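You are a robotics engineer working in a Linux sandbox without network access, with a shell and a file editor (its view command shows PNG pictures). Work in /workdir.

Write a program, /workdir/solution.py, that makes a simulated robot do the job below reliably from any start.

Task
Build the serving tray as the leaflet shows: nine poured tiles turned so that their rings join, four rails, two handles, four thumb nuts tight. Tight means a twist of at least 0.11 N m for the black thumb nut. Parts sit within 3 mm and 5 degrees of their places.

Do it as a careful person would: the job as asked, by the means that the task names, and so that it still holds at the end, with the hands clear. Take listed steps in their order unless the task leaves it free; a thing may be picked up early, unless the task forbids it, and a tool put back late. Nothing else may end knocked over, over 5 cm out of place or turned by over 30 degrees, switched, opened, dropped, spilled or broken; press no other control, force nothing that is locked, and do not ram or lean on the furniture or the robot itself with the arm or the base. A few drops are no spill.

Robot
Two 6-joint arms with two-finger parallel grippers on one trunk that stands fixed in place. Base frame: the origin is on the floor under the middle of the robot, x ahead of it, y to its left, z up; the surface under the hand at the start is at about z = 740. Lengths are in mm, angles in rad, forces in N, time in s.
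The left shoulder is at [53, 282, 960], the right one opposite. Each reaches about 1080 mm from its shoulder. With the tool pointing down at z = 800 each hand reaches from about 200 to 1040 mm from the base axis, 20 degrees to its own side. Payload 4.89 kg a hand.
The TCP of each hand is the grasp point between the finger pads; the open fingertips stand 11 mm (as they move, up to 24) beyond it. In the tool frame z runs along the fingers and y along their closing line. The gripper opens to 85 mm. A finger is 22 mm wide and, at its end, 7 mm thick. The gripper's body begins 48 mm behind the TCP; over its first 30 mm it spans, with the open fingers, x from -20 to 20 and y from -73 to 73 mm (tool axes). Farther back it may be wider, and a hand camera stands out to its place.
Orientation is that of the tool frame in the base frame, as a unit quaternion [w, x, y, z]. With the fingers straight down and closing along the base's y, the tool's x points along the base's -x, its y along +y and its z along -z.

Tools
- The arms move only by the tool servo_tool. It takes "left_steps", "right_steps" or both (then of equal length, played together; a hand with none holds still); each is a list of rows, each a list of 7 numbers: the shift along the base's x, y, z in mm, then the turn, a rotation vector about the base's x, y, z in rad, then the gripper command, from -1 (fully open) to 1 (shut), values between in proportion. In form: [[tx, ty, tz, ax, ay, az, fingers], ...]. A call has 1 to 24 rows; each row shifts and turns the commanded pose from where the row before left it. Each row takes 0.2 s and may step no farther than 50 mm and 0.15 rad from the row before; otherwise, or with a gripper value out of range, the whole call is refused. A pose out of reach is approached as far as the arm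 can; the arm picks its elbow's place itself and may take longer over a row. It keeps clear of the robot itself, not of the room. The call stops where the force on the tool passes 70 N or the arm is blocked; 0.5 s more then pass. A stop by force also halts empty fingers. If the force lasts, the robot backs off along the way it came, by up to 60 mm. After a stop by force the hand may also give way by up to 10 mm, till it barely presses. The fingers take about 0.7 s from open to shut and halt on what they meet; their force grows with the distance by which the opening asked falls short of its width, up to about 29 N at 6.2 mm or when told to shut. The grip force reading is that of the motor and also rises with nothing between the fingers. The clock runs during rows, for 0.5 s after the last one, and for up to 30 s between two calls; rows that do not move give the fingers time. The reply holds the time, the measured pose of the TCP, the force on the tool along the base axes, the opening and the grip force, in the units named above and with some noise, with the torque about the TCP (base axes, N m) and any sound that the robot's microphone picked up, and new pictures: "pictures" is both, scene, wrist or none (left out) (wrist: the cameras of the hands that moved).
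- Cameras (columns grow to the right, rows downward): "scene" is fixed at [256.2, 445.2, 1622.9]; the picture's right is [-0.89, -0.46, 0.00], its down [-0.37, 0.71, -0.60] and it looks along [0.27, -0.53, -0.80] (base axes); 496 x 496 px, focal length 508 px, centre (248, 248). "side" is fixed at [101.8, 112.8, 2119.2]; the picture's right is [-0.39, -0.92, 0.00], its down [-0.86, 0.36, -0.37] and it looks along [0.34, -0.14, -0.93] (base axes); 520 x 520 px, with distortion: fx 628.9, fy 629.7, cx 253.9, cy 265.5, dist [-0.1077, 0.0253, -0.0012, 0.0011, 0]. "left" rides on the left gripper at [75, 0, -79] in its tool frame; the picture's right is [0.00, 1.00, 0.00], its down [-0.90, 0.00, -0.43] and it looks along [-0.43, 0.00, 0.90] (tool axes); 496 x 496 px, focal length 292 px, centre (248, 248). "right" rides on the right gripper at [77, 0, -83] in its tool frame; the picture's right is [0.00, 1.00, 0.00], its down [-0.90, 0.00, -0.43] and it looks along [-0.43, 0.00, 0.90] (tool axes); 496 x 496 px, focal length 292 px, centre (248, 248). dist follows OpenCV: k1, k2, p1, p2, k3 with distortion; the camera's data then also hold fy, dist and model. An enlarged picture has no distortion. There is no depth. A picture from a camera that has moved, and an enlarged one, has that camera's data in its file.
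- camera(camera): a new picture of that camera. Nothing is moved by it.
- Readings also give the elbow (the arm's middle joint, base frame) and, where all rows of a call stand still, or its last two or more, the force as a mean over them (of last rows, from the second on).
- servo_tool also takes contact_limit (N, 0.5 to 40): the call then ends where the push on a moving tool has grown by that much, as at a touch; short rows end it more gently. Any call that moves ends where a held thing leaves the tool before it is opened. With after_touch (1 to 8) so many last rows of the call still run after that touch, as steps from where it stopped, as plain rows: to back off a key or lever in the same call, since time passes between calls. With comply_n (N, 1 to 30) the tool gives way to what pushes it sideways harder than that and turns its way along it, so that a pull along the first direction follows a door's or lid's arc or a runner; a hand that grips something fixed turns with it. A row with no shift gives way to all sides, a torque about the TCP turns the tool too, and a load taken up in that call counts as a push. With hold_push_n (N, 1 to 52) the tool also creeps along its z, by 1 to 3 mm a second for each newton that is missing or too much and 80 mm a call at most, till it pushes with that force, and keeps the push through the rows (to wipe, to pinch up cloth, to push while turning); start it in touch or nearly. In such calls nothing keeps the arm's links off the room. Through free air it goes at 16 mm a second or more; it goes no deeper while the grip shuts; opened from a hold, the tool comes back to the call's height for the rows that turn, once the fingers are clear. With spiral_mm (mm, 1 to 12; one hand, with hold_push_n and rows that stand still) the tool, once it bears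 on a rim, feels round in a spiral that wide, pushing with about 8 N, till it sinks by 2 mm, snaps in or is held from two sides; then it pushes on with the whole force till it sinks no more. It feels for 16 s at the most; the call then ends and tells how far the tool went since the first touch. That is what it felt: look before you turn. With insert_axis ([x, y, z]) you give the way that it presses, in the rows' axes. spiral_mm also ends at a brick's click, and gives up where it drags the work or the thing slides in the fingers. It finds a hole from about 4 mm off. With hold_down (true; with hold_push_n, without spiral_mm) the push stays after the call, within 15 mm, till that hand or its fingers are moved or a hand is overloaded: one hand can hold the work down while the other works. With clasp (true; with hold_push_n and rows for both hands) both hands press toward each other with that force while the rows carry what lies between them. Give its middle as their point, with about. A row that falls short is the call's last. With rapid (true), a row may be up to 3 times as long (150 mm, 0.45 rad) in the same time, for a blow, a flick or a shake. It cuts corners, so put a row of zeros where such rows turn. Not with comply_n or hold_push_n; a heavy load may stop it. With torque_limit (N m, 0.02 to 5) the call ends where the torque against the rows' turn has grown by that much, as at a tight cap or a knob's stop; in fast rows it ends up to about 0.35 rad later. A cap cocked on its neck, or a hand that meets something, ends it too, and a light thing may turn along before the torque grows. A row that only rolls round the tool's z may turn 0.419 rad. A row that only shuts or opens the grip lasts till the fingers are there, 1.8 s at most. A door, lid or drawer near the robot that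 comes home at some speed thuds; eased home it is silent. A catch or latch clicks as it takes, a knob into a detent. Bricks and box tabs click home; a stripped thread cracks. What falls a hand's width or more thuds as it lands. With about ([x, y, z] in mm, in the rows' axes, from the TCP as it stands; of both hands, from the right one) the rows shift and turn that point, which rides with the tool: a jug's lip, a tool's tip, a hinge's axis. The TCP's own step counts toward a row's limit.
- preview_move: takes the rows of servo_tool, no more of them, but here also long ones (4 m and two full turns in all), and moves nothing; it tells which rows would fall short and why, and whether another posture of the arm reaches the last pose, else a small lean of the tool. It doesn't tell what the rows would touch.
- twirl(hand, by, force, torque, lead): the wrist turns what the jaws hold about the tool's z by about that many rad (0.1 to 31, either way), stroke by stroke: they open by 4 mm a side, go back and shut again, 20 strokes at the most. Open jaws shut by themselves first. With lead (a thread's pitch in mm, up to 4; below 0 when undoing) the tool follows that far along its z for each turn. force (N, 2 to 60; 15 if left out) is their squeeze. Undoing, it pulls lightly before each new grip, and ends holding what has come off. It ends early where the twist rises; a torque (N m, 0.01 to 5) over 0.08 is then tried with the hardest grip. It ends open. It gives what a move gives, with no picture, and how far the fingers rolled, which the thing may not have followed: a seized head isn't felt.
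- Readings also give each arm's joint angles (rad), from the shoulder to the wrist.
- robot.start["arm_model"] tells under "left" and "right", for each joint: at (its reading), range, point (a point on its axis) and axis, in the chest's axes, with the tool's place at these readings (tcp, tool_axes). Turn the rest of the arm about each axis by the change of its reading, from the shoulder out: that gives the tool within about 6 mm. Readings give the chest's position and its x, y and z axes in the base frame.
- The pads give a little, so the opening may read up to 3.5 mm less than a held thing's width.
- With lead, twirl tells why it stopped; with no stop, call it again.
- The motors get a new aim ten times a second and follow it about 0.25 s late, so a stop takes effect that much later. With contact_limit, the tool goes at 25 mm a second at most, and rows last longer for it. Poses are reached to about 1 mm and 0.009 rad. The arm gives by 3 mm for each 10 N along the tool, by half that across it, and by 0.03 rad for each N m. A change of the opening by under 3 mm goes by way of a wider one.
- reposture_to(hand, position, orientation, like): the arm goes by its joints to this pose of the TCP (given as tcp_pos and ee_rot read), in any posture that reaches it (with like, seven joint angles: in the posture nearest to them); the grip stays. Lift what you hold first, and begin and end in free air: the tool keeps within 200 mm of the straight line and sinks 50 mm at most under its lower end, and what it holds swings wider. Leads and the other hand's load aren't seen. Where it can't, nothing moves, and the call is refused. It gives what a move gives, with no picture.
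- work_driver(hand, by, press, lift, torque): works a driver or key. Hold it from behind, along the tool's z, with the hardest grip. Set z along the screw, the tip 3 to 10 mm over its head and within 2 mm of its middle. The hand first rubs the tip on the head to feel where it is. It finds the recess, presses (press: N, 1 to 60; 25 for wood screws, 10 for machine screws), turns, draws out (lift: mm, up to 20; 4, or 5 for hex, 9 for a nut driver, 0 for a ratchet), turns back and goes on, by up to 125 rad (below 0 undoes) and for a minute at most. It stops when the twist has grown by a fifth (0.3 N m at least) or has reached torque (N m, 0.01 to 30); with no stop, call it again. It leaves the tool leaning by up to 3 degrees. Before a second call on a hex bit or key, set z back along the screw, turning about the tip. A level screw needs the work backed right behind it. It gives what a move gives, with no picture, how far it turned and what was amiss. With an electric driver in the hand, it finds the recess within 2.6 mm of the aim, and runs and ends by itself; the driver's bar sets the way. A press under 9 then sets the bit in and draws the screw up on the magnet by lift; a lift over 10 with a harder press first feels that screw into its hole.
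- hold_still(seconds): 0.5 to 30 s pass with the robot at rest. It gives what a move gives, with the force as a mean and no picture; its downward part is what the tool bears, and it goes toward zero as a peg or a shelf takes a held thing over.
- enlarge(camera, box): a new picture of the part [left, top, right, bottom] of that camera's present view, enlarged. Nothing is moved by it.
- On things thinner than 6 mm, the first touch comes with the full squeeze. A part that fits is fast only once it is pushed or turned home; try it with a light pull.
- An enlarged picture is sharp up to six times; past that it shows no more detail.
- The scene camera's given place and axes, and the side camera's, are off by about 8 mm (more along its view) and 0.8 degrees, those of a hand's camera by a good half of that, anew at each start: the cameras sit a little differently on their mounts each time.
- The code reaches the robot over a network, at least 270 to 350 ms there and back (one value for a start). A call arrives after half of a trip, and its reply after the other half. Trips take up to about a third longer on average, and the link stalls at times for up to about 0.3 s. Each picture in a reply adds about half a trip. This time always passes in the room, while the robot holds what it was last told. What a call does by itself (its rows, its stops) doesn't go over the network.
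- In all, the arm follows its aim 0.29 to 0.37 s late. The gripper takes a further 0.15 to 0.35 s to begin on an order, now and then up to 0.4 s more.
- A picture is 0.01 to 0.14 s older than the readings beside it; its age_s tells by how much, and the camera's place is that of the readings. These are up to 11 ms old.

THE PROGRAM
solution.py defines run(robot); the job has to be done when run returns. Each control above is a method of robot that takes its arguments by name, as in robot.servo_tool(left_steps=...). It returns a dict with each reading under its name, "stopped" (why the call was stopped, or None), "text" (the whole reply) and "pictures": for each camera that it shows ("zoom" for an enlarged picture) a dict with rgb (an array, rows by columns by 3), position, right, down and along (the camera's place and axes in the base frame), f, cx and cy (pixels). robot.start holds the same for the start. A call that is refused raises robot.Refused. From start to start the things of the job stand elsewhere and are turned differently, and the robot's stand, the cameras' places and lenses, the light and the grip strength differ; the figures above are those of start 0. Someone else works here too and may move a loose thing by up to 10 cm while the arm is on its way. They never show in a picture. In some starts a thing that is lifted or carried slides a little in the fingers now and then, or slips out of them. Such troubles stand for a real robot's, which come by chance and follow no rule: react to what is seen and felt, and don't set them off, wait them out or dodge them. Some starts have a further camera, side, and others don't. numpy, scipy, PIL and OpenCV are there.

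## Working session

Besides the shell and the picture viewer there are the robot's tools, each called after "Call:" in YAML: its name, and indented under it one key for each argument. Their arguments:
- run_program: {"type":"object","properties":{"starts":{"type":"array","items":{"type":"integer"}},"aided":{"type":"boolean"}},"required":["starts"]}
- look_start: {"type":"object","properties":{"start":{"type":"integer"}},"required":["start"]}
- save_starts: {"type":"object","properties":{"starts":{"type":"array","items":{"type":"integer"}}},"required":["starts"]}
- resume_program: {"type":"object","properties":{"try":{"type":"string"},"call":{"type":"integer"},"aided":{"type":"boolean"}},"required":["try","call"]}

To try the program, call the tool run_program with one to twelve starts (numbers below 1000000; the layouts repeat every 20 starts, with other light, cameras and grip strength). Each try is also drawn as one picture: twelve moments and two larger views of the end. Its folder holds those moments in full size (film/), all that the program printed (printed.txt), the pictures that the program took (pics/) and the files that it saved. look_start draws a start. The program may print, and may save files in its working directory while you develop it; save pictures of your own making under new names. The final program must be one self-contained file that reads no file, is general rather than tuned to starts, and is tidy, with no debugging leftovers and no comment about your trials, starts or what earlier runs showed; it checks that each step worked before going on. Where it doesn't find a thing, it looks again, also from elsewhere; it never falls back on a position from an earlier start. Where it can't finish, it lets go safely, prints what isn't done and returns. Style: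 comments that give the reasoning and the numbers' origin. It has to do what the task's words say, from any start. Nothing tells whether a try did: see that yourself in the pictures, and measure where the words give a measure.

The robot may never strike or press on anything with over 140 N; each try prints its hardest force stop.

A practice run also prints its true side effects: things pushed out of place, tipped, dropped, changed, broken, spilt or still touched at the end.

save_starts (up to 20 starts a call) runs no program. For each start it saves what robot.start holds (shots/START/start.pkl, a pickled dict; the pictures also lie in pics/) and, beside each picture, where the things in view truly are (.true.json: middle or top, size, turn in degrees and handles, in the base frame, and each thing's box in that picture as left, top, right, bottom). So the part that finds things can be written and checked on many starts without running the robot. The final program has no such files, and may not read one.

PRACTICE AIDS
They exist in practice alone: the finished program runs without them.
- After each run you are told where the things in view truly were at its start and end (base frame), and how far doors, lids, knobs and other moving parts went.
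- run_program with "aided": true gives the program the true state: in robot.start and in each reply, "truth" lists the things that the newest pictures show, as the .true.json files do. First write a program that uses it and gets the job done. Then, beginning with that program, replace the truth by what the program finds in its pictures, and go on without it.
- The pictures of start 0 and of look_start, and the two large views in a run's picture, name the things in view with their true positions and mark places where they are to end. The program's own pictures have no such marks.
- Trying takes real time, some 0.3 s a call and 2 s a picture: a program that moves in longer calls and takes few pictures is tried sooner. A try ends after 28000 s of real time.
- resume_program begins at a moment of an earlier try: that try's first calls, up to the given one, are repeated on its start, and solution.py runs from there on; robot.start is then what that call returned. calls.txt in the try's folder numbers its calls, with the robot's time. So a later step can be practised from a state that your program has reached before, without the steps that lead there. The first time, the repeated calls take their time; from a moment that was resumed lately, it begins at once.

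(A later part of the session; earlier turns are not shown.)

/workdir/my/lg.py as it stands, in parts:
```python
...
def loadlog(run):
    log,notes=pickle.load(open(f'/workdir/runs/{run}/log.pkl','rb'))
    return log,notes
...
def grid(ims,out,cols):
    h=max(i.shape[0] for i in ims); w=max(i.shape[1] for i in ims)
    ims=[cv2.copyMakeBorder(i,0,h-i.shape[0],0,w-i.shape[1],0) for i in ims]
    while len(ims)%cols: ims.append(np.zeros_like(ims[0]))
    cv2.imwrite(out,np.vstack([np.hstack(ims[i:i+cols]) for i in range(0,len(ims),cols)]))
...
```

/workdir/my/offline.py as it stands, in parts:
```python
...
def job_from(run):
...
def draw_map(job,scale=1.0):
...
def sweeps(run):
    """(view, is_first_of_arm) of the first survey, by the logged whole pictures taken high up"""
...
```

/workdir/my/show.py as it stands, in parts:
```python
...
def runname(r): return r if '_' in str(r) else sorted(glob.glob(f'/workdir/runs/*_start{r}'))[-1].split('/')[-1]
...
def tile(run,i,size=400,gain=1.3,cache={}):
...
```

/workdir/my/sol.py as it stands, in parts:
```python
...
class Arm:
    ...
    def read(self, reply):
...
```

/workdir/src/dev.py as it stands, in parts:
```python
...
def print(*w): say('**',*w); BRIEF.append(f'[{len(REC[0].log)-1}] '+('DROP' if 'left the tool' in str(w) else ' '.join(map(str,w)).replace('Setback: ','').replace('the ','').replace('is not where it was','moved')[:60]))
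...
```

Call:
run_program:
  starts: [74,75,76,77,78,79,80,81,82,83,84,85]

```text
start 74: the program ran to its end; ended at 356 s after 159 calls; force stops 0; side effects: none; picture: runs/017_start74/film.png
truly, at the start (base frame, mm): 
truly, at the end (base frame, mm): 
left to do: 15 | [132] no edge tile can be brought to its place. [135] no edge tile can be brought to its place. [138] no edge tile can be brought to its place. [141] no edge tile can be brought to its place. [144] no edge tile can be brought to its place. [147] no edge tile can be brought to its place. [150] no edge tile can be brought to its place. EXC Trouble('no edge tile can be brought to its place')

start 75: the program ran to its end; ended at 835 s after 357 calls; force stops 0; side effects: none; picture: runs/017_start75/film.png
truly, at the start (base frame, mm): 
truly, at the end (base frame, mm): 
left to do: 11 | [110] DROP [142] DROP [189] DROP [247] DROP [265] DROP [286] DROP [330] no corner tile can be brought to its place. EXC Trouble('no corner tile can be brought to its place')

start 76: the program ran to its end; ended at 1550 s after 490 calls; force stops 0; side effects: none; picture: runs/017_start76/film.png
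truly, at the start (base frame, mm): 
truly, at the end (base frame, mm): studded base middle [553.0, 41.0, 762.0], turned -86.0 degrees; gold tile middle [553.0, 40.0, 757.0], turned 4.0 degrees; teal tile middle [501.0, 36.0, 757.0], turned 94.0 degrees; teal tile middle [606.0, 45.0, 757.0], turned -86.0 degrees; teal tile middle [557.0, -12.0, 757.0], turned -175.0 degrees; teal tile middle [549.0, 93.0, 757.0], turned 4.0 degrees; blue tile middle [602.0, 97.0, 757.0], turned 5.0 degrees; blue tile middle [496.0, 89.0, 757.0], turned 94.0 degrees; blue tile middle [505.0, -16.0, 757.0], turned -176.0 degrees; blue tile middle [610.0, -8.0, 757.0], turned -85.0 degrees; walnut rail middle [462.0, 34.0, 761.0], turned 95.0 degrees; walnut rail middle [644.0, 47.0, 761.0], turned -86.0 degrees; walnut rail middle [547.0, 132.0, 761.0], turned -176.0 degrees; walnut rail middle [561.0, -51.0, 761.0], turned -176.0 degrees; gold handle middle [546.0, 132.0, 789.0], turned 4.0 degrees; gold handle middle [561.0, -50.0, 788.0], turned 5.0 degrees
left to do: 1 | [109] DROP [463] no thumb nut can be brought to its place. [466] no thumb nut can be brought to its place. [469] no thumb nut can be brought to its place. [472] no thumb nut can be brought to its place. [475] no thumb nut can be brought to its place. [478] no thumb nut can be brought to its place. EXC Trouble('no thumb nut can be brought to its place')

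start 77: the program ran to its end; ended at 3231 s after 1095 calls; force stops 0; side effects: none; picture: runs/017_start77/film.png
truly, at the start (base frame, mm): 
truly, at the end (base frame, mm): studded base middle [709.0, 31.0, 762.0], turned -93.0 degrees; gold tile middle [710.0, 31.0, 757.0], turned 177.0 degrees; teal tile middle [707.0, -22.0, 757.0], turned 177.0 degrees; teal tile middle [763.0, 29.0, 757.0], turned -93.0 degrees; teal tile middle [656.0, 33.0, 757.0], turned 87.0 degrees; teal tile middle [712.0, 84.0, 757.0], turned -3.0 degrees; blue tile middle [659.0, 87.0, 757.0], turned 87.0 degrees; blue tile middle [760.0, -24.0, 757.0], turned -93.0 degrees; blue tile middle [654.0, -20.0, 757.0], turned 177.0 degrees; blue tile middle [765.0, 82.0, 757.0], turned -3.0 degrees; walnut rail middle [618.0, 35.0, 761.0], turned 87.0 degrees; walnut rail middle [801.0, 26.0, 761.0], turned 87.0 degrees; walnut rail middle [714.0, 121.0, 761.0], turned 177.0 degrees; walnut rail middle [705.0, -60.0, 761.0], turned 177.0 degrees; gold handle middle [713.0, 122.0, 788.0], turned -3.0 degrees; gold handle middle [705.0, -60.0, 788.0], turned -3.0 degrees
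left to do: 0 | [74] DROP [308] DROP [519] thumb nut does not get tight. [709] no camera can get a view of [1079.  403.  751.]. [742] thumb nut does not get tight. [896] no camera can get a view of [1090. -147.  751.]. [982] no camera can get a view of [977. 403. 751.]. [1061] no camera can get a view of [977. 401. 751.].

start 78: the program ran to its end; ended at 1796 s after 498 calls; force stops 0; side effects: none; picture: runs/017_start78/film.png
truly, at the start (base frame, mm): 
truly, at the end (base frame, mm): studded base middle [617.0, 35.0, 762.0], turned -88.0 degrees; gold tile middle [618.0, 34.0, 757.0], turned -178.0 degrees; teal tile middle [670.0, 37.0, 757.0], turned -88.0 degrees; teal tile middle [620.0, -19.0, 757.0], turned -178.0 degrees; teal tile middle [616.0, 87.0, 757.0], turned 2.0 degrees; teal tile middle [565.0, 33.0, 757.0], turned 92.0 degrees; blue tile middle [673.0, -16.0, 757.0], turned -88.0 degrees; blue tile middle [567.0, -21.0, 757.0], turned -178.0 degrees; blue tile middle [562.0, 86.0, 757.0], turned 92.0 degrees; blue tile middle [668.0, 90.0, 757.0], turned 3.0 degrees; walnut rail middle [526.0, 31.0, 761.0], turned 92.0 degrees; walnut rail middle [709.0, 39.0, 761.0], turned 92.0 degrees; walnut rail middle [614.0, 126.0, 761.0], turned -178.0 degrees; walnut rail middle [622.0, -57.0, 761.0], turned -178.0 degrees; gold handle middle [614.0, 126.0, 788.0], turned -178.0 degrees; gold handle middle [621.0, -56.0, 788.0], turned 3.0 degrees
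left to do: 0 | [398] fingers did not shut on thumb nut squarely. [426] thumb nut moved. [465] there is no room to put thumb nut down.

start 79: the program ran to its end; ended at 655 s after 295 calls; force stops 0; side effects: none; picture: runs/017_start79/film.png
truly, at the start (base frame, mm): 
truly, at the end (base frame, mm): 
left to do: 11 | [209] DROP [223] corner tile moved. [242] DROP [268] no corner tile can be brought to its place. [271] no corner tile can be brought to its place. [274] no corner tile can be brought to its place. [277] no corner tile can be brought to its place. EXC Trouble('no corner tile can be brought to its place')

start 80: the program ran to its end; ended at 2526 s after 887 calls; force stops 0; side effects: none; picture: runs/017_start80/film.png
truly, at the start (base frame, mm): 
truly, at the end (base frame, mm): 
left to do: 10 | [205] DROP [242] DROP [309] no lower rail is to be found. [382] no lower rail is to be found. [455] no lower rail is to be found. [522] no lower rail is to be found. [595] no lower rail is to be found. EXC Trouble('no lower rail is to be found')

start 81: the program ran to its end; ended at 1656 s after 444 calls; force stops 0; side effects: none; picture: runs/017_start81/film.png
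truly, at the start (base frame, mm): 
truly, at the end (base frame, mm): studded base middle [601.0, 69.0, 762.0], turned -87.0 degrees; gold tile middle [601.0, 70.0, 757.0], turned 3.0 degrees; teal tile middle [598.0, 123.0, 757.0], turned 3.0 degrees; teal tile middle [548.0, 67.0, 757.0], turned 93.0 degrees; teal tile middle [604.0, 16.0, 757.0], turned -177.0 degrees; teal tile middle [654.0, 72.0, 757.0], turned -87.0 degrees; blue tile middle [651.0, 125.0, 757.0], turned 3.0 degrees; blue tile middle [550.0, 14.0, 757.0], turned -177.0 degrees; blue tile middle [656.0, 19.0, 757.0], turned -87.0 degrees; blue tile middle [545.0, 120.0, 757.0], turned 93.0 degrees; walnut rail middle [692.0, 74.0, 761.0], turned 93.0 degrees; walnut rail middle [509.0, 65.0, 761.0], turned 93.0 degrees; walnut rail middle [597.0, 160.0, 761.0], turned -177.0 degrees; walnut rail middle [605.0, -22.0, 761.0], turned -177.0 degrees; gold handle middle [597.0, 160.0, 788.0], turned 3.0 degrees; gold handle middle [605.0, -22.0, 788.0], turned -177.0 degrees
left to do: 0 | [66] middle tile moved.

start 82: the program ran to its end; ended at 1682 s after 462 calls; force stops 0; side effects: none; picture: runs/017_start82/film.png
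truly, at the start (base frame, mm): 
truly, at the end (base frame, mm): studded base middle [628.0, 87.0, 762.0], turned -91.0 degrees; gold tile middle [629.0, 86.0, 757.0], turned 179.0 degrees; teal tile middle [682.0, 85.0, 757.0], turned -91.0 degrees; teal tile middle [627.0, 34.0, 757.0], turned 179.0 degrees; teal tile middle [630.0, 139.0, 757.0], turned -1.0 degrees; teal tile middle [576.0, 88.0, 757.0], turned 89.0 degrees; blue tile middle [683.0, 138.0, 757.0], turned -1.0 degrees; blue tile middle [680.0, 32.0, 757.0], turned -91.0 degrees; blue tile middle [574.0, 35.0, 757.0], turned 179.0 degrees; blue tile middle [577.0, 140.0, 757.0], turned 89.0 degrees; walnut rail middle [537.0, 88.0, 761.0], turned -91.0 degrees; walnut rail middle [719.0, 85.0, 761.0], turned -91.0 degrees; walnut rail middle [630.0, 178.0, 761.0], turned 179.0 degrees; walnut rail middle [626.0, -5.0, 761.0], turned 179.0 degrees; gold handle middle [631.0, 178.0, 788.0], turned 178.0 degrees; gold handle middle [626.0, -5.0, 788.0], turned -1.0 degrees
left to do: 0 |

start 83: the program ran to its end; ended at 365 s after 155 calls; force stops 0; side effects: clock dial is still touched; picture: runs/017_start83/film.png
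truly, at the start (base frame, mm): 
truly, at the end (base frame, mm): 
left to do: 19 | [68] fingers met something beside middle tile. [77] fingers met something beside middle tile. [86] fingers met something beside middle tile. [95] fingers met something beside middle tile. [104] fingers met something beside middle tile. [113] fingers met something beside middle tile. [122] fingers met something beside middle tile. EXC Lost('the middle tile is not where it was')

start 84: the program ran to its end; ended at 1696 s after 465 calls; force stops 0; side effects: none; picture: runs/017_start84/film.png
truly, at the start (base frame, mm): 
truly, at the end (base frame, mm): studded base middle [662.0, 0.0, 762.0], turned -86.0 degrees; gold tile middle [662.0, 0.0, 757.0], turned 94.0 degrees; teal tile middle [609.0, -4.0, 757.0], turned 94.0 degrees; teal tile middle [666.0, -53.0, 757.0], turned -176.0 degrees; teal tile middle [714.0, 3.0, 757.0], turned -86.0 degrees; teal tile middle [658.0, 53.0, 757.0], turned 4.0 degrees; blue tile middle [719.0, -49.0, 757.0], turned -86.0 degrees; blue tile middle [605.0, 49.0, 757.0], turned 94.0 degrees; blue tile middle [613.0, -57.0, 757.0], turned -176.0 degrees; blue tile middle [711.0, 57.0, 757.0], turned 4.0 degrees; walnut rail middle [753.0, 6.0, 761.0], turned -86.0 degrees; walnut rail middle [570.0, -6.0, 761.0], turned -86.0 degrees; walnut rail middle [656.0, 91.0, 761.0], turned -176.0 degrees; walnut rail middle [668.0, -91.0, 761.0], turned -176.0 degrees; gold handle middle [655.0, 90.0, 788.0], turned 4.0 degrees; gold handle middle [669.0, -91.0, 788.0], turned -176.0 degrees
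left to do: 0 |

start 85: the program ran to its end; ended at 1638 s after 502 calls; force stops 0; side effects: none; picture: runs/017_start85/film.png
truly, at the start (base frame, mm): 
truly, at the end (base frame, mm): studded base middle [708.0, 35.0, 762.0], turned -93.0 degrees; gold tile middle [709.0, 34.0, 757.0], turned 87.0 degrees; teal tile middle [762.0, 32.0, 757.0], turned -93.0 degrees; teal tile middle [706.0, -19.0, 757.0], turned 177.0 degrees; teal tile middle [711.0, 88.0, 757.0], turned -3.0 degrees; teal tile middle [656.0, 37.0, 757.0], turned 87.0 degrees; blue tile middle [654.0, -16.0, 757.0], turned 177.0 degrees; blue tile middle [658.0, 90.0, 757.0], turned 87.0 degrees; blue tile middle [764.0, 85.0, 757.0], turned -2.0 degrees; blue tile middle [759.0, -21.0, 757.0], turned -93.0 degrees; walnut rail middle [617.0, 38.0, 761.0], turned 87.0 degrees; walnut rail middle [800.0, 30.0, 761.0], turned -93.0 degrees; walnut rail middle [713.0, 126.0, 761.0], turned 177.0 degrees; walnut rail middle [704.0, -57.0, 761.0], turned 177.0 degrees; gold handle middle [712.0, 127.0, 789.0], turned 177.0 degrees; gold handle middle [705.0, -57.0, 788.0], turned -3.0 degrees
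left to do: 1 | [475] no thumb nut can be brought to its place. [478] no thumb nut can be brought to its place. [481] no thumb nut can be brought to its place. [484] no thumb nut can be brought to its place. [487] no thumb nut can be brought to its place. [490] no thumb nut can be brought to its place. [493] no thumb nut can be brought to its place. EXC Trouble('no thumb nut can be brought to its place')
```

```bash
cd /workdir; grep -h probe runs/017_start8[12]/dev.txt runs/017_start78/dev.txt| cut -c1-110 | head -24; for s in 74 75 76 79 80 85; do echo == $s; grep "examined\|DROP\|left the tool;" runs/017_start$s/dev.txt | grep -v "Setback" | cut -c1-120 | tail -8; done; python3 my/show.py 1 500 74:128-131 >/dev/null 2>&1; python3 - <<'EOF'
import sys; sys.path.insert(0,'/workdir/my')
from offline import *
grid([draw_map(job_from(r),0.5) for r in ('74','76','85','83')],'my/o.png',2)
EOF
```

```text
[360 1020s]     probe 0 0.002 [0.08 0.04 0.14] [ 0.33 -0.26  0.43] 
[361 1022s]     probe 1 0.01 [-0.02  0.06  0.14] [ 0.   -0.11  0.28] 
[362 1024s]     probe 2 0.024 [ 0.1  -0.03  0.02] [ 0.07  0.21 -0.17] 
[363 1026s]     probe 3 0.029 [ 0.15 -0.07  0.1 ] [ 0.06 -0.13  0.3 ] 
[364 1028s]     probe 4 0.043 [ 0.07 -0.02  0.15] [-0.28 -0.13  0.12] 
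[365 1030s]     probe 5 0.049 [ 0.21 -0.12  0.09] [-0.28  0.2   0.23] 
[366 1031s]     probe 6 0.063 [ 0.17 -0.14  0.13] [-0.14 -0.24  0.11] 
[367 1033s]     probe 7 0.069 [-0.08  0.06  0.23] [-0.01 -0.37  0.32] 
[368 1035s]     probe 8 0.083 [ 0.23 -0.18  0.14] [ 0.24 -0.08  0.05] 
[369 1037s]     probe 9 0.088 [-0.13  0.06  0.12] [-0.13 -0.1   0.17] 
[370 1038s]     probe 10 0.1 [ 0.28 -0.14  0.12] [-0.1   0.    0.17] 
[371 1040s]     probe 11 0.108 [-0.02 -0.01  0.28] [ 0.1  -0.3   0.26] 
[375 1007s]     probe 0 0.003 [ 0.03 -0.05  0.15] [ 0.04 -0.05  0.06] 
[376 1009s]     probe 1 0.018 [0.02 0.02 0.15] [-0.1  -0.13  0.18] 
[377 1011s]     probe 2 0.024 [-0.01  0.03  0.13] [-0.04 -0.15  0.13] 
[378 1012s]     probe 3 0.038 [0.02 0.01 0.15] [ 0.13 -0.02  0.29] 
[379 1014s]     probe 4 0.044 [-0.05  0.02  0.13] [ 0.28 -0.08  0.2 ] 
[380 1016s]     probe 5 0.051 [0.02 0.   0.22] [-0.07 -0.17  0.01] 
[381 1018s]     probe 6 0.067 [-0.01  0.03  0.17] [ 0.31 -0.38  0.12] 
[382 1020s]     probe 7 0.074 [-0.01  0.12  0.17] [-0.06 -0.02  1.32] 
[383 1022s]     probe 8 0.088 [0.01 0.11 0.13] [ 0.16 -0.22  0.58] 
[384 1023s]     probe 9 0.095 [0.04 0.08 0.13] [-0.01 -0.28 -0.01] 
[385 1025s]     probe 10 0.1 [-0.06  0.14  0.15] [-0.28 -2.76  0.47] 
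[386 1027s]     probe 11 0.114 [-0.06  0.01  0.15] [ 0.1  -0.29  0.48] 
== 74
== 75
[189 456s]     move go STOP ow 8 (right hand): the held thing left the tool; the commanded  off [  16.  -352.2    7.7] F
[201 484s]   examined True edge tile [ 744.  -275.5  740.6] tilt 0
[247 582s]     move go STOP ow 8 (right hand): the held thing left the tool; the commanded  off [  84.7 -181.2    6.1] F
[259 610s]   examined True corner tile [770.6 -62.2 740.6] tilt 0
[265 626s]     move go STOP ow 16 (right hand): the held thing left the tool; the commanded off [ -9.9 -33.9   8.1] F [0
[277 656s]   examined True corner tile [750.3 -16.7 756.8] tilt 12
[286 682s]     move go STOP ow 10 (left hand): the held thing left the tool; the commanded  off [1.1 0.9 5.8] F [ 0.91 -
[298 710s]   examined True corner tile [768.4  31.2 752.8] tilt 1
== 76
[109 266s]     move go STOP ow 8 (right hand): the held thing left the tool; the commanded  off [  47.9 -309.1   29. ] F
[121 294s]   examined True edge tile [ 658.6 -304.4  740.1] tilt 0
== 79
[209 466s]     move go STOP ow 11 (right hand): the held thing left the tool; the commanded off [-246.3 -234.1   29. ] F
[221 492s]   examined True corner tile [441.2 -60.2 740.2] tilt 0
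[234 522s]   examined True corner tile [522.2 -32.3 740.2] tilt 0
[242 541s]     move go STOP ow 3 (right hand): the held thing left the tool; the commanded  off [-0.6  0.8  2.3] F [-0.0
[254 568s]   examined True corner tile [696.5 192.3 751.9] tilt 0
== 80
[810 2281s]   examined False upper rail [571.1 300.8 740.3] tilt 0
[825 2328s]   examined False upper rail [490.1 -59.  734.5] tilt 5
[831 2343s]   examined False upper rail [ 582.5 -145.9  740.3] tilt 0
[837 2358s]   examined False upper rail [669.1 -52.4 740.3] tilt 0
[843 2373s]   examined False upper rail [575.4  34.3 740.3] tilt 0
[853 2405s]   examined False upper rail [ 576.  -146.1  740.3] tilt 0
[873 2473s]   examined False lower rail [574.8  34.1 740.3] tilt 0
[883 2509s]   examined False upper rail [569.  300.2 740.3] tilt 0
== 85
```

View /workdir/my/o.png

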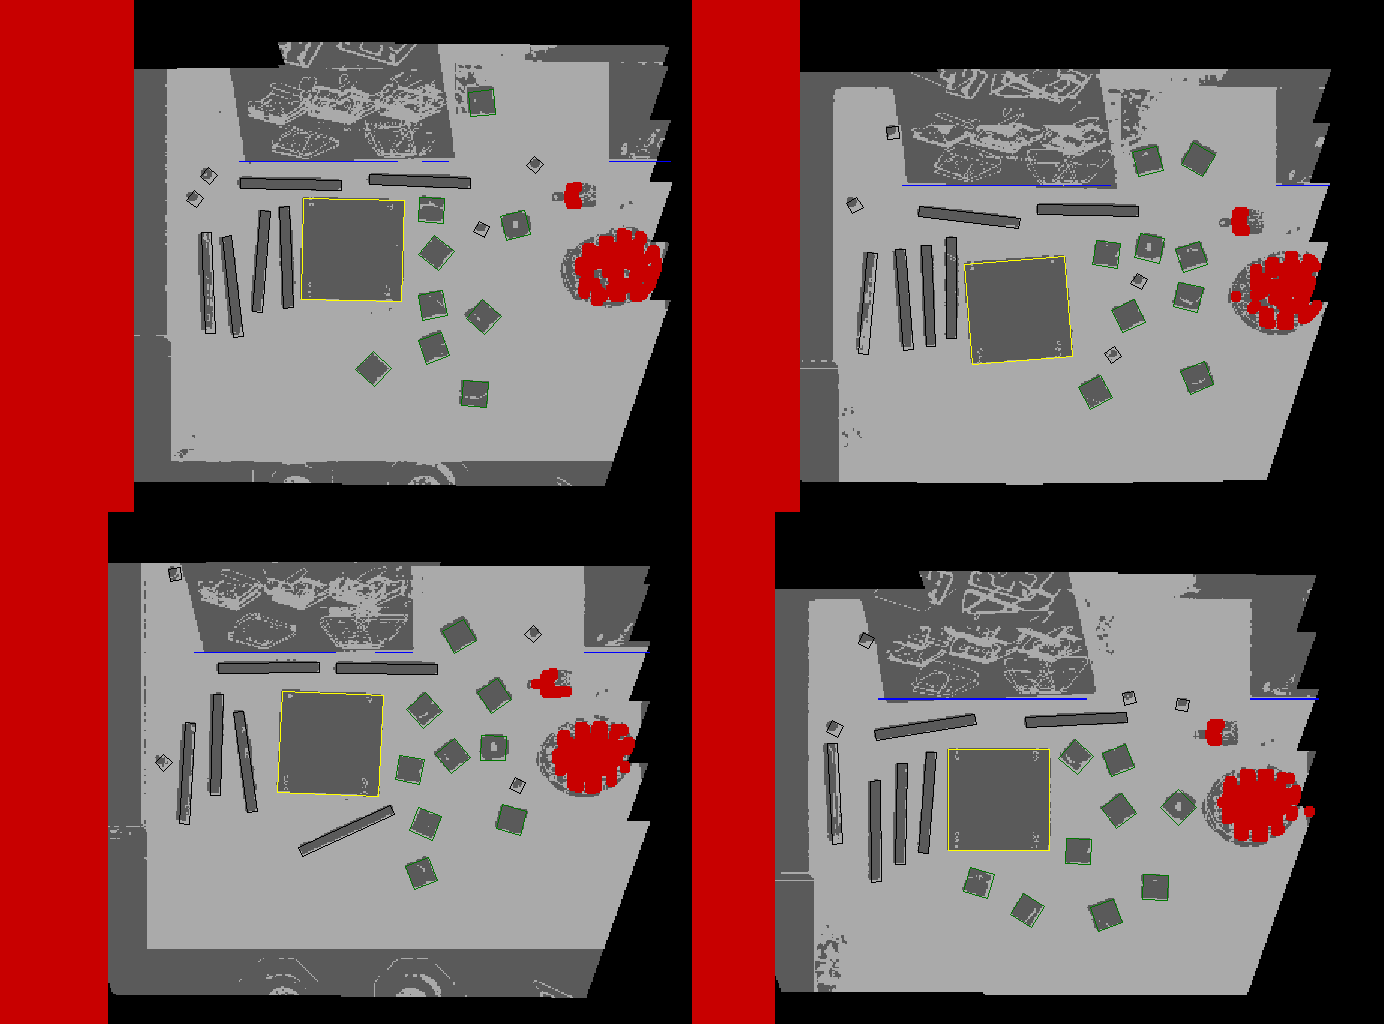

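```bash
cd /workdir && python3 - <<'EOF'
import sys; sys.path.insert(0,'/workdir/my')
from offline import *
ims=[tile('85',sweeps('85')[5][0].index,380),tile('76',sweeps('76')[4][0].index,380),tile('74',sweeps('74')[-1][0].index,380),tile('75',301,380),tile('79',257,380),tile('83',66,380)]
for r,lo,hi in (('80',240,275),):
    log,_=loadlog(runname(r)); ims+=[tile(r,i,380) for i in range(lo,hi) if log[i][2].get('pictures')][:6]
grid(ims,'my/o.png',4)
EOF
awk '/^\[(23[4-9]|2[4-9][0-9]) /' runs/017_start80/dev.txt | grep -v "ribs look\|settled\|move pick free\|rim look_at" | cut -c1-170 | head -30; grep -A3 "probe 11" runs/017_start81/dev.txt | cut -c1-120
```

```text
[236 544s] PICK lower rail right [601. 124. 740.] yaw 8 tilt 0 tips 11 open 32 room 15.0
[238 549s]     rim pick lower rail [-0.9  1.6  0. ] [ 0.   0.  -0.9] g0.89 like 0.80
[238 549s]     rim pick lower rail [0.7 1.7 0. ] [ 0.   0.  -0.9] g0.71 like 0.73
[238 549s]     rim pick lower rail [-2.2  1.5  0. ] [-0.   0.  -0.8] g0.74 like 0.72
[238 549s]     rim pick upper rail [ 0.6  1.6 -0. ] [-0.   0.  -0.9] g0.75 like 0.43
[238 549s]     rim pick upper rail [2.3 1.7 0. ] [ 0.  -0.  -0.9] g0.70 like 0.65
[238 549s]     rim pick upper rail [-1.3  1.5  0. ] [ 0.  -0.  -0.9] g0.65 like 0.39
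[241 558s]     picked w 20.0 [ 0.66  0.   34.73]
[241 558s]   line_up [91.  0.  0.] yaw -88 h 33.5
[242 562s]     move go STOP ow 15 (right hand): the held thing left the tool; the commanded off [-14.9  40.6   1.9] F [-1.1  0.4 -0.6] M [-0.02  0.    0.01] w 0.1
[242 562s] ** Setback: the right arm was stopped (stopped in row 15 (right hand): the held thing left the tool; the commanded pose is now the measured one).
[242 562s]   RECOVER
[243 564s]     move recover free off [-0.4 -0.5 -1. ] F [-0.03 -0.17  0.06] M [0.02 0.01 0.03] w 0.1
[246 571s]     climb look_at_base base [0. 0. 0.] [0. 0. 0.] 0.84
[246 571s]   SEARCH
[248 576s]   EXAMINE
[254 592s]     climb examine lower rail [-2.2 -0.   0. ] [ 0.  -1.7  0.4] 0.49
[254 592s]     rim examine lower rail [ 1.2 -2.2  1.4] [-7.8  1.4  0. ] g0.60 like 0.47
[254 592s]     climb examine upper rail [-2.2 -0.  -1.5] [ 0.  -0.4  0.4] 0.50
[254 592s]     rim examine upper rail [ 1.6  1.4 -2.5] [5.  0.1 0. ] g0.71 like 0.47
[254 592s]   examined False upper rail [667.5 -52.6 736.2] tilt 5
[254 592s]   EXAMINE
[260 606s]     climb examine lower rail [0.  0.  1.5] [0. 0. 0.] 0.48
[260 606s]     rim examine lower rail [ 0.2 -0.8 -6.6] [0.5 0.1 0.1] g0.70 like 0.47
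[260 606s]     climb examine upper rail [-3.   0.   1.5] [-0.  0. -0.] 0.48
[260 606s]     rim examine upper rail [ 2.6 -0.4 -6.5] [1.7 0.2 0. ] g0.79 like 0.49
[260 606s]   examined False upper rail [ 581.9 -145.8  740.3] tilt 0
[260 606s]   EXAMINE
[266 622s]     climb examine lower rail [-0.8 -0.  -4.5] [-0.  -0.9 -0. ] 0.48
[266 622s]     rim examine lower rail [ 1.9 -0.2 -0.3] [ 2.9  0.6 -0. ] g0.59 like 0.53
[371 1040s]     probe 11 0.108 [-0.02 -0.01  0.28] [ 0.1  -0.3   0.26] 
[376 1048s]     climb look_at_base base [1. 0. 0.] [0. 0. 0.] 0.82
[376 1048s]     rim look_at_base tray [-0.3 -0.1  0. ] [-0.  -0.  -0.2] g0.98 
[376 1048s]     rim inspect thumb nut [-0.7  0.2 -0.1] [-0.5 -0.  -0. ] g0.77 like 0.68Traceback (most recent call last):
  File "<stdin>", line 3, in <module>
  File "/workdir/my/show.py", line 15, in tile
    log,notes=cache[run]; im=bgr(pic(log,i)['rgb']*gain)
                                 ~~~^^^^^^^
  File "/workdir/my/lg.py", line 9, in pic
    ps=log[i][2]['pictures']; p=ps[name] if name else list(ps.values())[0]
                                                      ~~~~~~~~~~~~~~~~~^^^
IndexError: list index out of range
```

View /workdir/my/o.png

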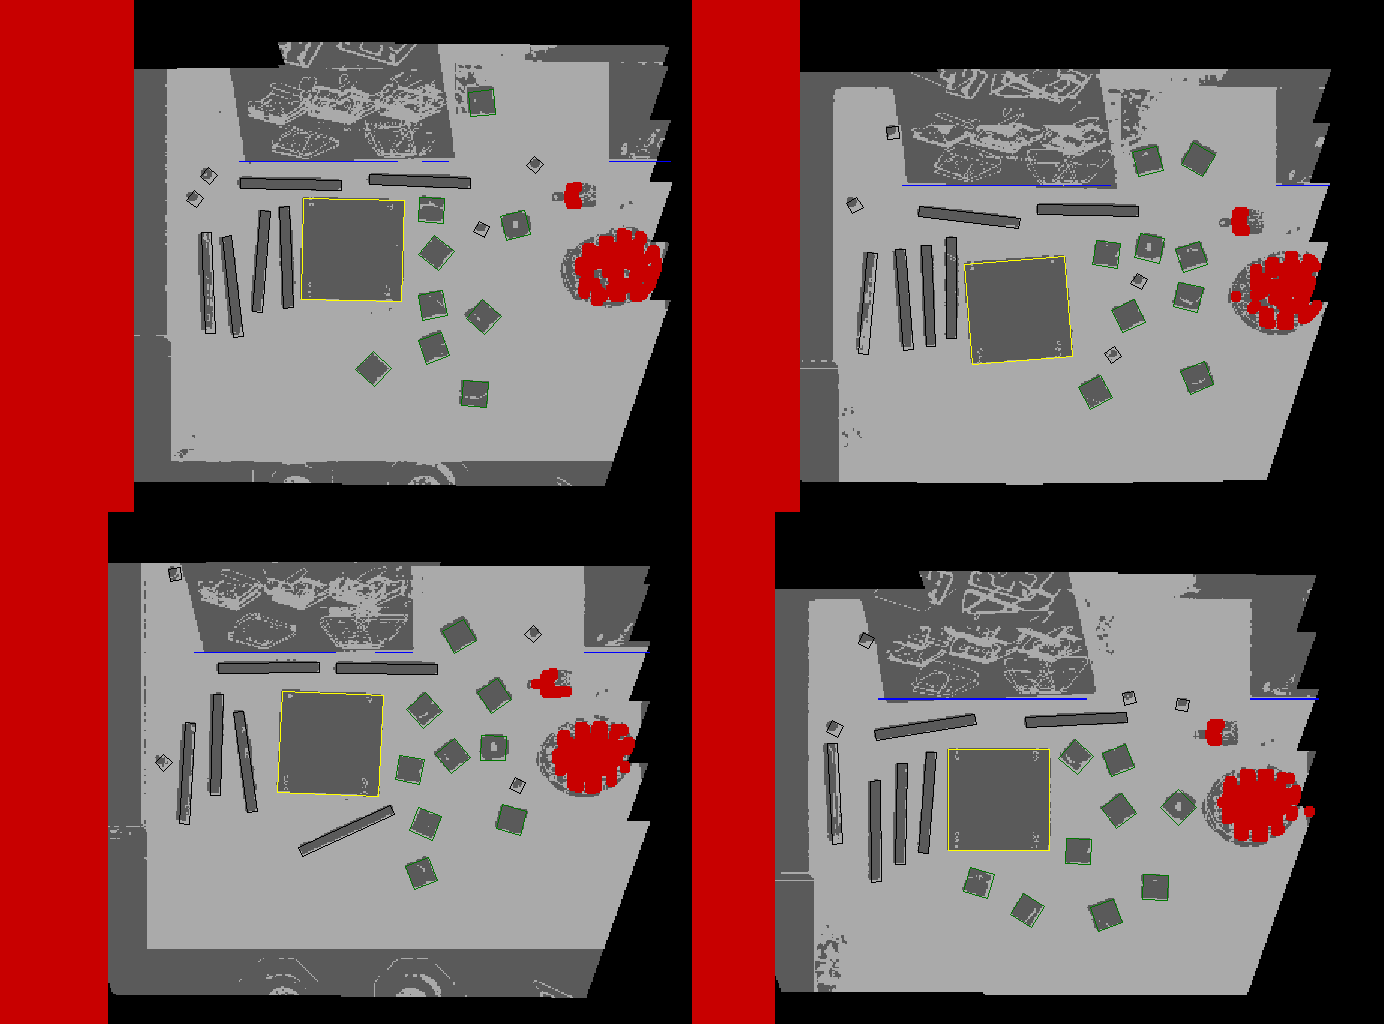

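```bash
cd /workdir && python3 - <<'EOF'
s=open('my/show.py').read()
s=s.replace("log,notes=cache[run]; im=","log,notes=cache[run]\n    while not log[i][2].get('pictures'): i-=1\n    im=")
open('my/show.py','w').write(s)
EOF
rm my/o.png; python3 - <<'EOF'
import sys; sys.path.insert(0,'/workdir/my')
from offline import *
ims=[tile('85',sweeps('85')[5][0].index,380),tile('76',sweeps('76')[4][0].index,380),tile('74',sweeps('74')[-1][0].index,380),tile('75',301,380),tile('79',257,380),tile('83',66,380),tile('80',246,380),tile('80',248,380)]
grid(ims,'my/o.png',4)
EOF
```

```text
(no output)
```

View /workdir/my/o.png

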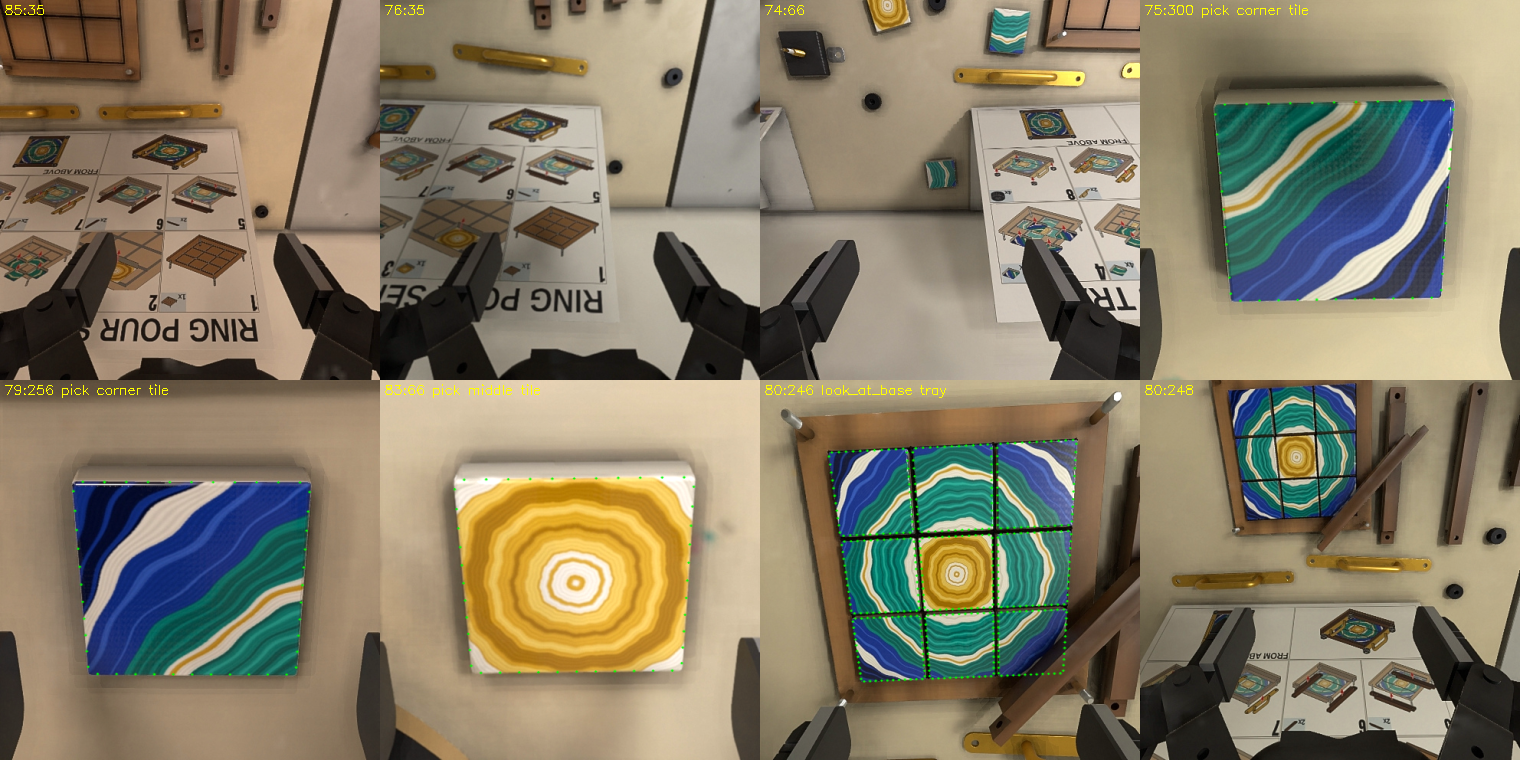

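```bash
cd /workdir && awk '/^\[(50[5-9]|51[0-9]|72[5-9]|73[0-9]|74[0-2]) /' runs/017_start77/dev.txt | grep -v "ribs look\|move pick free\|rim look_at\|check_hold\|climb" | cut -c1-210 | head -40; echo; awk '/^\[(39[0-9]|4[0-6][0-9]) /' runs/017_start78/dev.txt | grep -v "ribs look\|rim look_at\|check_hold\|climb\|twirl\|probe" | cut -c1-190 | head -50
```

```text
[506 1672s]     rim pick thumb nut [0.2 0.9 0. ] [-0.  -0.  -1.3] g0.78 like 0.94
[509 1678s]     picked w 23.9 [-0.09  0.   27.24]
[509 1678s]   line_up [-91. -91.  21.] yaw 91 h 12.5
[514 1691s]     settled 0.25 calls 1
[515 1693s]     move screw_on STOP ow 9 (right hand): the force on the tool changed by as much as  off [-0.1  0.5  0. ] F [ 0.6  0.5 -2.5] M [ 0.05 -0.02  0.  ] w 23.9
[515 1693s]     down True 5.5 calls 0
[516 1738s]     twirl 12.566370614359172 -> [626.2, -61.4, 807.6] 36.1 [-0.01, -0.02, 0.01] fingers rolled: 12.566; strokes: 5
[517 1790s]     twirl 12.566370614359172 -> [626.1, -61.8, 807.1] 35.6 [0.04, -0.01, 0.02] fingers rolled: 12.566; strokes: 5
[518 1840s]     twirl 12.566370614359172 -> [625.3, -61.4, 805.6] 35.6 [0.0, 0.03, 0.01] fingers rolled: 12.566; strokes: 5
[519 1843s]     twirl 12.566370614359172 -> [626.9, -61.2, 808.3] 0.0 [0.0, 0.03, 0.02] fingers rolled: 0.0; strokes: 0; stopped: the grip shut on nothing
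[519 1843s] ** Setback: the thumb nut does not get tight.
[519 1843s]   RECOVER
[727 2329s]     picked w 23.5 [-1.13  0.   26.2 ]
[727 2329s]   line_up [-91. -91.  21.] yaw 89 h 12.5
[738 2353s]     settled 1.49 calls 8
[739 2355s]     move screw_on STOP ow 8 (left hand): the force on the tool changed by as much as w off [-2.2 -0.8  4. ] F [-0.2 -0.6 -6.2] M [-0.1   0.09  0.01] w 23.2
[741 2363s]     move work_down free off [ 0.6  1.3 -8. ] F [-2.92 -0.96 -1.78] M [-0.02  0.    0.04] w 23.2
[741 2363s]     down True 1.5 calls 2
[742 2383s]     twirl 12.566370614359172 -> [616.4, -61.2, 809.2] 0.2 [0.0, 0.03, -0.01] fingers rolled: 3.822; strokes: 2; stopped: the grip shut on nothing
[742 2383s] ** Setback: the thumb nut does not get tight.
[742 2383s]   RECOVER

[393 1073s] PICK thumb nut right [ 799. -235.  741.] yaw 14 tilt 0 tips 3 open 36 room 20.4
[395 1078s]     rim pick thumb nut [0.  0.7 0. ] [ 0.  -0.  -0.3] g0.78 like 0.91
[397 1082s]     move pick free off [-0.1  0.5 -0.1] F [ 0.18  0.07 -0.22] M [ 0.   -0.03  0.01] w 36.4
[398 1085s] ** Setback: the fingers did not shut on the thumb nut squarely.
[398 1085s]   RECOVER
[403 1097s] PICK thumb nut right [ 851. -374.  741.] yaw -14 tilt 0 tips 3 open 36 room 23.0
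[405 1103s]     rim pick thumb nut [0.4 0.2 0. ] [ 0.  -0.  -0.2] g0.78 like 0.91
[407 1107s]     move pick free off [ 0.8  0.4 -0.4] F [-0.08  0.03 -0.08] M [ 0.01 -0.03 -0.03] w 36.0
[408 1110s]     picked w 23.8 [ 0.68  0.   26.51]
[408 1110s]   line_up [ 91. -91.  21.] yaw 93 h 12.5
[413 1121s]     settled 0.31 calls 2
[414 1124s]     move screw_on STOP ow 9 (right hand): the force on the tool changed by as much as  off [-0.2 -0.3  0.7] F [-0.7 -0.6 -1.2] M [ 0.04  0.02 -0.01] w 23.8
[414 1124s]     down True 6.2 calls 0
[422 1291s]     rim inspect thumb nut [-0.1  0.1  0.2] [-0.4  0.2 -0. ] g0.82 like 0.63
[422 1291s]     misfit [0.2 0.4]
[424 1296s] PICK thumb nut right [ 800. -235.  741.] yaw 13 tilt 0 tips 3 open 36 room 19.8
[426 1301s]     rim pick thumb nut [1.2 0.4 0. ] [-0.  0.  0.] g0.00 like -0.22
[426 1301s] ** Setback: the thumb nut is not where it was.
[426 1301s]   RECOVER
[429 1308s]   SEARCH
[431 1314s]   EXAMINE
[437 1328s]     rim examine thumb nut [-0.4  0.3  1.4] [ 0.8 -0.5 -0.3] g0.79 like 0.93
[437 1328s]   examined True thumb nut [ 720.6 -268.7  740.6] tilt 0
[439 1333s] PICK thumb nut right [ 721. -269.  741.] yaw 18 tilt 0 tips 3 open 36 room 35.5
[441 1338s]     rim pick thumb nut [ 0.  -0.2  0. ] [ 0.  -0.  -0.3] g0.72 like 0.89
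[443 1343s]     move pick free off [ 0.3  0.9 -0. ] F [-0.22  0.07  0.17] M [-0.02  0.01 -0.01] w 36.1
[444 1345s]     picked w 23.4 [ 0.49  0.   26.9 ]
[444 1345s]   line_up [-91. -91.  21.] yaw 92 h 12.5
[448 1354s]     settled 0.26 calls 1
[449 1357s]     move screw_on STOP ow 8 (right hand): the force on the tool changed by as much as  off [0.2 0.3 0.7] F [ 0.4  0.3 -2.6] M [ 0.01  0.   -0.02] w 23.4
[449 1357s]     down True 6.2 calls 0
[457 1531s]     rim inspect thumb nut [-0.   0.4  0.2] [-0.3 -0.6  0. ] g0.76 like 0.44
[457 1531s]     misfit [0.4 0.4]
[457 1531s]   MAKE_WAY
[458 1541s] PICK thumb nut left [838. 338. 741.] yaw -75 tilt 0 tips 3 open 36 room 6.0
[460 1546s]     rim pick thumb nut [-0.3  1.1  0. ] [-0.  -0.  -0.1] g0.67 like 0.92
[462 1551s]     move pick free off [-1.   0.7  0.4] F [-0.02 -0.13 -0.06] M [ 0.03  0.   -0.01] w 36.2
[463 1553s]     picked w 23.1 [ 2.24  0.   31.44]
[463 1553s]   PUT_DOWN
[465 1558s]     move put_down STOP ow 4 (left hand): the held thing left the tool; the commanded p off [ 0.3 -0.4 12. ] F [-0.4 -0.3 -0.8] M [ 0.01  0.01 -0.03] w 0.0
[465 1558s] ** Setback: there is no room to put the thumb nut down.
[465 1558s]   RECOVER
[466 1561s]     move recover free off [-0.1  0.2 -0.1] F [ 0.06 -0.02  0.06] M [-0.03  0.   -0.02] w 0.0
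[469 1568s]   SEARCH
```

```bash
cd /workdir && python3 my/show.py 5 300 77:506,511,523,525,729,746,748 78:395,402,460; python3 - <<'EOF'
import sys; sys.path.insert(0,'/workdir/my')
from offline import *
log,_=loadlog(runname('77'))
for i in list(range(511,516))+list(range(729,742)):
    n,kw,r=log[i]
    if n=='servo_tool':
        h='right' if 'right_steps' in kw else 'left'
        print(i,r[h+'_tcp_pos'],r.get(h+'_mean force'),r[h+'_moment'],r[h+'_grip_width'],r.get('sound',''))
log,_=loadlog(runname('78'))
print(log[398][2]['right_grip_width'],log[398][2]['text'][-200:])
print([k for k in log[398][2]])
EOF
grep -h "twirl" runs/017_start{77,78,82,84}/dev.txt | sed 's/.*-> //' | cut -c1-100 | head -40
```

```text
511 [624.8, -62.7, 824.9] [0.07, 0.21, -0.57] [0.0, 0.03, 0.03] 23.9 
513 [625.4, -62.8, 812.3] [0.18, 0.08, -0.4] [0.0, 0.0, -0.01] 23.9 
514 [625.9, -61.4, 813.4] [0.21, -0.12, -0.11] [0.01, -0.01, 0.01] 23.9 
515 [625.9, -61.0, 805.9] None [0.05, -0.02, 0.0] 23.9 
730 [614.1, -64.6, 815.4] [-2.14, -1.96, -5.32] [-0.1, 0.11, 0.04] 23.2 
731 [614.1, -64.4, 815.2] [-2.03, -2.46, -5.1] [-0.09, 0.05, -0.04] 23.2 
732 [614.8, -65.1, 815.1] [-1.93, -1.81, -5.02] [-0.03, 0.05, -0.01] 23.2 
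733 [614.9, -64.9, 814.9] [-2.52, -2.32, -4.77] [0.0, 0.06, 0.03] 23.2 
734 [614.9, -64.6, 815.3] [-2.44, -1.8, -4.86] [-0.05, 0.07, 0.01] 23.2 
735 [614.9, -64.6, 814.6] [-1.07, -0.82, -5.07] [0.0, 0.02, 0.0] 23.2 
736 [614.5, -63.5, 814.6] [-1.69, -1.68, -4.86] [-0.04, 0.04, 0.01] 23.2 
737 [614.7, -63.7, 814.2] [-1.55, -1.35, -5.42] [0.01, 0.06, 0.03] 23.2 
738 [614.8, -63.5, 815.1] [0.35, -0.03, -5.61] [0.0, 0.02, 0.0] 23.2 
739 [614.1, -64.6, 810.5] None [-0.1, 0.09, 0.01] 23.2 
740 [616.6, -62.0, 804.2] None [-0.04, -0.04, -0.03] 23.2 
741 [616.9, -62.5, 802.5] [-2.92, -0.96, -1.78] [-0.02, 0.0, 0.04] 23.2 
0.0 right_elbow: [385.9, -391.0, 1229.8]
right joints allow a turn about the tool's z of: [3.142, -2.793]
chest position: [-0.1, 0.0, 960.0]
chest axes: [[1.0, 0.0, 0.0], [0.0, 1.0, 0.0], [0.0, 0.0, 1.0]]
['stopped', 'text', 'time_s', 'left_tcp_pos', 'left_ee_rot', 'left_wrist_force', 'left_mean force', 'left_moment', 'left_grip_width', 'left_finger_force', 'left_joint angles', 'left_elbow', 'right_tcp_pos', 'right_ee_rot', 'right_wrist_force', 'right_mean force', 'right_moment', 'right_grip_width', 'right_finger_force', 'right_joint angles', 'right_elbow', "right joints allow a turn about the tool's z of", 'chest position', 'chest axes', 'pictures']
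[808.4, -58.3, 804.2] 36.1 [-0.02, -0.04, -0.01] fingers rolled: 12.566; strokes: 5
[807.3, -58.1, 802.8] 36.7 [0.02, -0.01, -0.04] fingers rolled: 12.566; strokes: 5
[808.0, -58.6, 800.5] 35.7 [0.0, -0.03, -0.02] fingers rolled: 12.566; strokes: 5
[807.9, -58.4, 800.7] 35.7 [0.02, 0.03, -0.02] fingers rolled: 0.14; strokes: 2; stopped: the twist 
[805.6, 122.9, 803.7] 35.4 [0.0, 0.02, 0.02] fingers rolled: 12.566; strokes: 5
[805.5, 123.0, 802.4] 35.4 [0.0, -0.01, 0.02] fingers rolled: 12.566; strokes: 5
[805.7, 122.9, 801.1] 35.4 [0.01, 0.02, 0.02] fingers rolled: 12.566; strokes: 5
[805.6, 122.9, 801.1] 35.4 [0.02, 0.0, 0.0] fingers rolled: 0.14; strokes: 2; stopped: the twist at 
[623.2, 120.8, 805.0] 36.5 [0.01, -0.02, 0.02] fingers rolled: 12.566; strokes: 5
[623.3, 119.9, 803.7] 36.5 [-0.01, 0.0, -0.01] fingers rolled: 12.566; strokes: 5
[623.4, 120.2, 801.5] 35.5 [0.01, 0.01, -0.02] fingers rolled: 12.566; strokes: 5
[623.3, 120.1, 801.6] 35.5 [0.01, 0.0, 0.02] fingers rolled: 0.017; strokes: 2; stopped: the twist a
[626.2, -61.4, 807.6] 36.1 [-0.01, -0.02, 0.01] fingers rolled: 12.566; strokes: 5
[626.1, -61.8, 807.1] 35.6 [0.04, -0.01, 0.02] fingers rolled: 12.566; strokes: 5
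[625.3, -61.4, 805.6] 35.6 [0.0, 0.03, 0.01] fingers rolled: 12.566; strokes: 5
[626.9, -61.2, 808.3] 0.0 [0.0, 0.03, 0.02] fingers rolled: 0.0; strokes: 0; stopped: the grip shut 
[616.4, -61.2, 809.2] 0.2 [0.0, 0.03, -0.01] fingers rolled: 3.822; strokes: 2; stopped: the grip sh
[613.9, -57.7, 803.1] 35.5 [0.0, 0.02, -0.02] fingers rolled: 3.403; strokes: 3; stopped: the twist 
[705.1, 129.9, 804.5] 35.4 [0.02, 0.0, 0.04] fingers rolled: 12.566; strokes: 5
[704.8, 129.7, 803.2] 35.4 [0.0, 0.06, -0.02] fingers rolled: 12.566; strokes: 5
[704.8, 129.4, 802.4] 35.4 [0.02, 0.02, 0.02] fingers rolled: 12.566; strokes: 5
[704.7, 129.4, 802.5] 35.4 [-0.01, 0.01, 0.0] fingers rolled: 0.017; strokes: 2; stopped: the twist 
[712.8, -52.0, 804.7] 35.0 [-0.01, 0.0, 0.01] fingers rolled: 12.566; strokes: 5
[712.9, -52.3, 804.0] 35.0 [-0.01, -0.02, -0.01] fingers rolled: 12.566; strokes: 5
[712.8, -52.9, 802.7] 35.0 [0.01, 0.0, 0.02] fingers rolled: 12.566; strokes: 5
[712.7, -52.9, 802.8] 35.0 [0.01, 0.02, 0.03] fingers rolled: 0.14; strokes: 2; stopped: the twist a
[531.2, -60.1, 805.1] 36.6 [0.03, 0.0, 0.03] fingers rolled: 12.566; strokes: 5
[531.1, -59.7, 804.7] 34.9 [0.0, -0.03, 0.0] fingers rolled: 12.566; strokes: 5
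[530.9, -59.3, 804.1] 34.9 [0.02, 0.02, -0.03] fingers rolled: 12.566; strokes: 5
[530.9, -59.5, 804.5] 34.9 [0.0, 0.0, -0.01] fingers rolled: 0.716; strokes: 3; stopped: the twist a
[523.2, 121.7, 805.2] 35.2 [0.03, 0.0, -0.02] fingers rolled: 12.566; strokes: 5
[523.1, 122.6, 803.2] 35.2 [0.01, 0.01, -0.01] fingers rolled: 12.566; strokes: 5
[523.1, 121.6, 801.6] 35.2 [-0.01, 0.0, 0.0] fingers rolled: 12.566; strokes: 5
[523.0, 121.7, 801.7] 35.2 [-0.01, 0.01, 0.0] fingers rolled: 0.017; strokes: 2; stopped: the twist 
[723.3, 175.3, 805.1] 35.6 [-0.02, 0.01, -0.01] fingers rolled: 12.566; strokes: 5
[723.1, 175.6, 803.7] 35.6 [-0.01, -0.02, 0.0] fingers rolled: 12.566; strokes: 5
[723.0, 176.2, 802.8] 34.8 [0.02, 0.0, 0.0] fingers rolled: 12.566; strokes: 5
[723.0, 176.2, 802.9] 34.8 [0.0, -0.02, 0.0] fingers rolled: 0.14; strokes: 2; stopped: the twist at
[540.8, 180.6, 804.3] 36.6 [0.03, 0.04, -0.01] fingers rolled: 12.566; strokes: 5
[540.1, 180.7, 802.1] 36.0 [-0.04, -0.01, -0.02] fingers rolled: 12.566; strokes: 5
```

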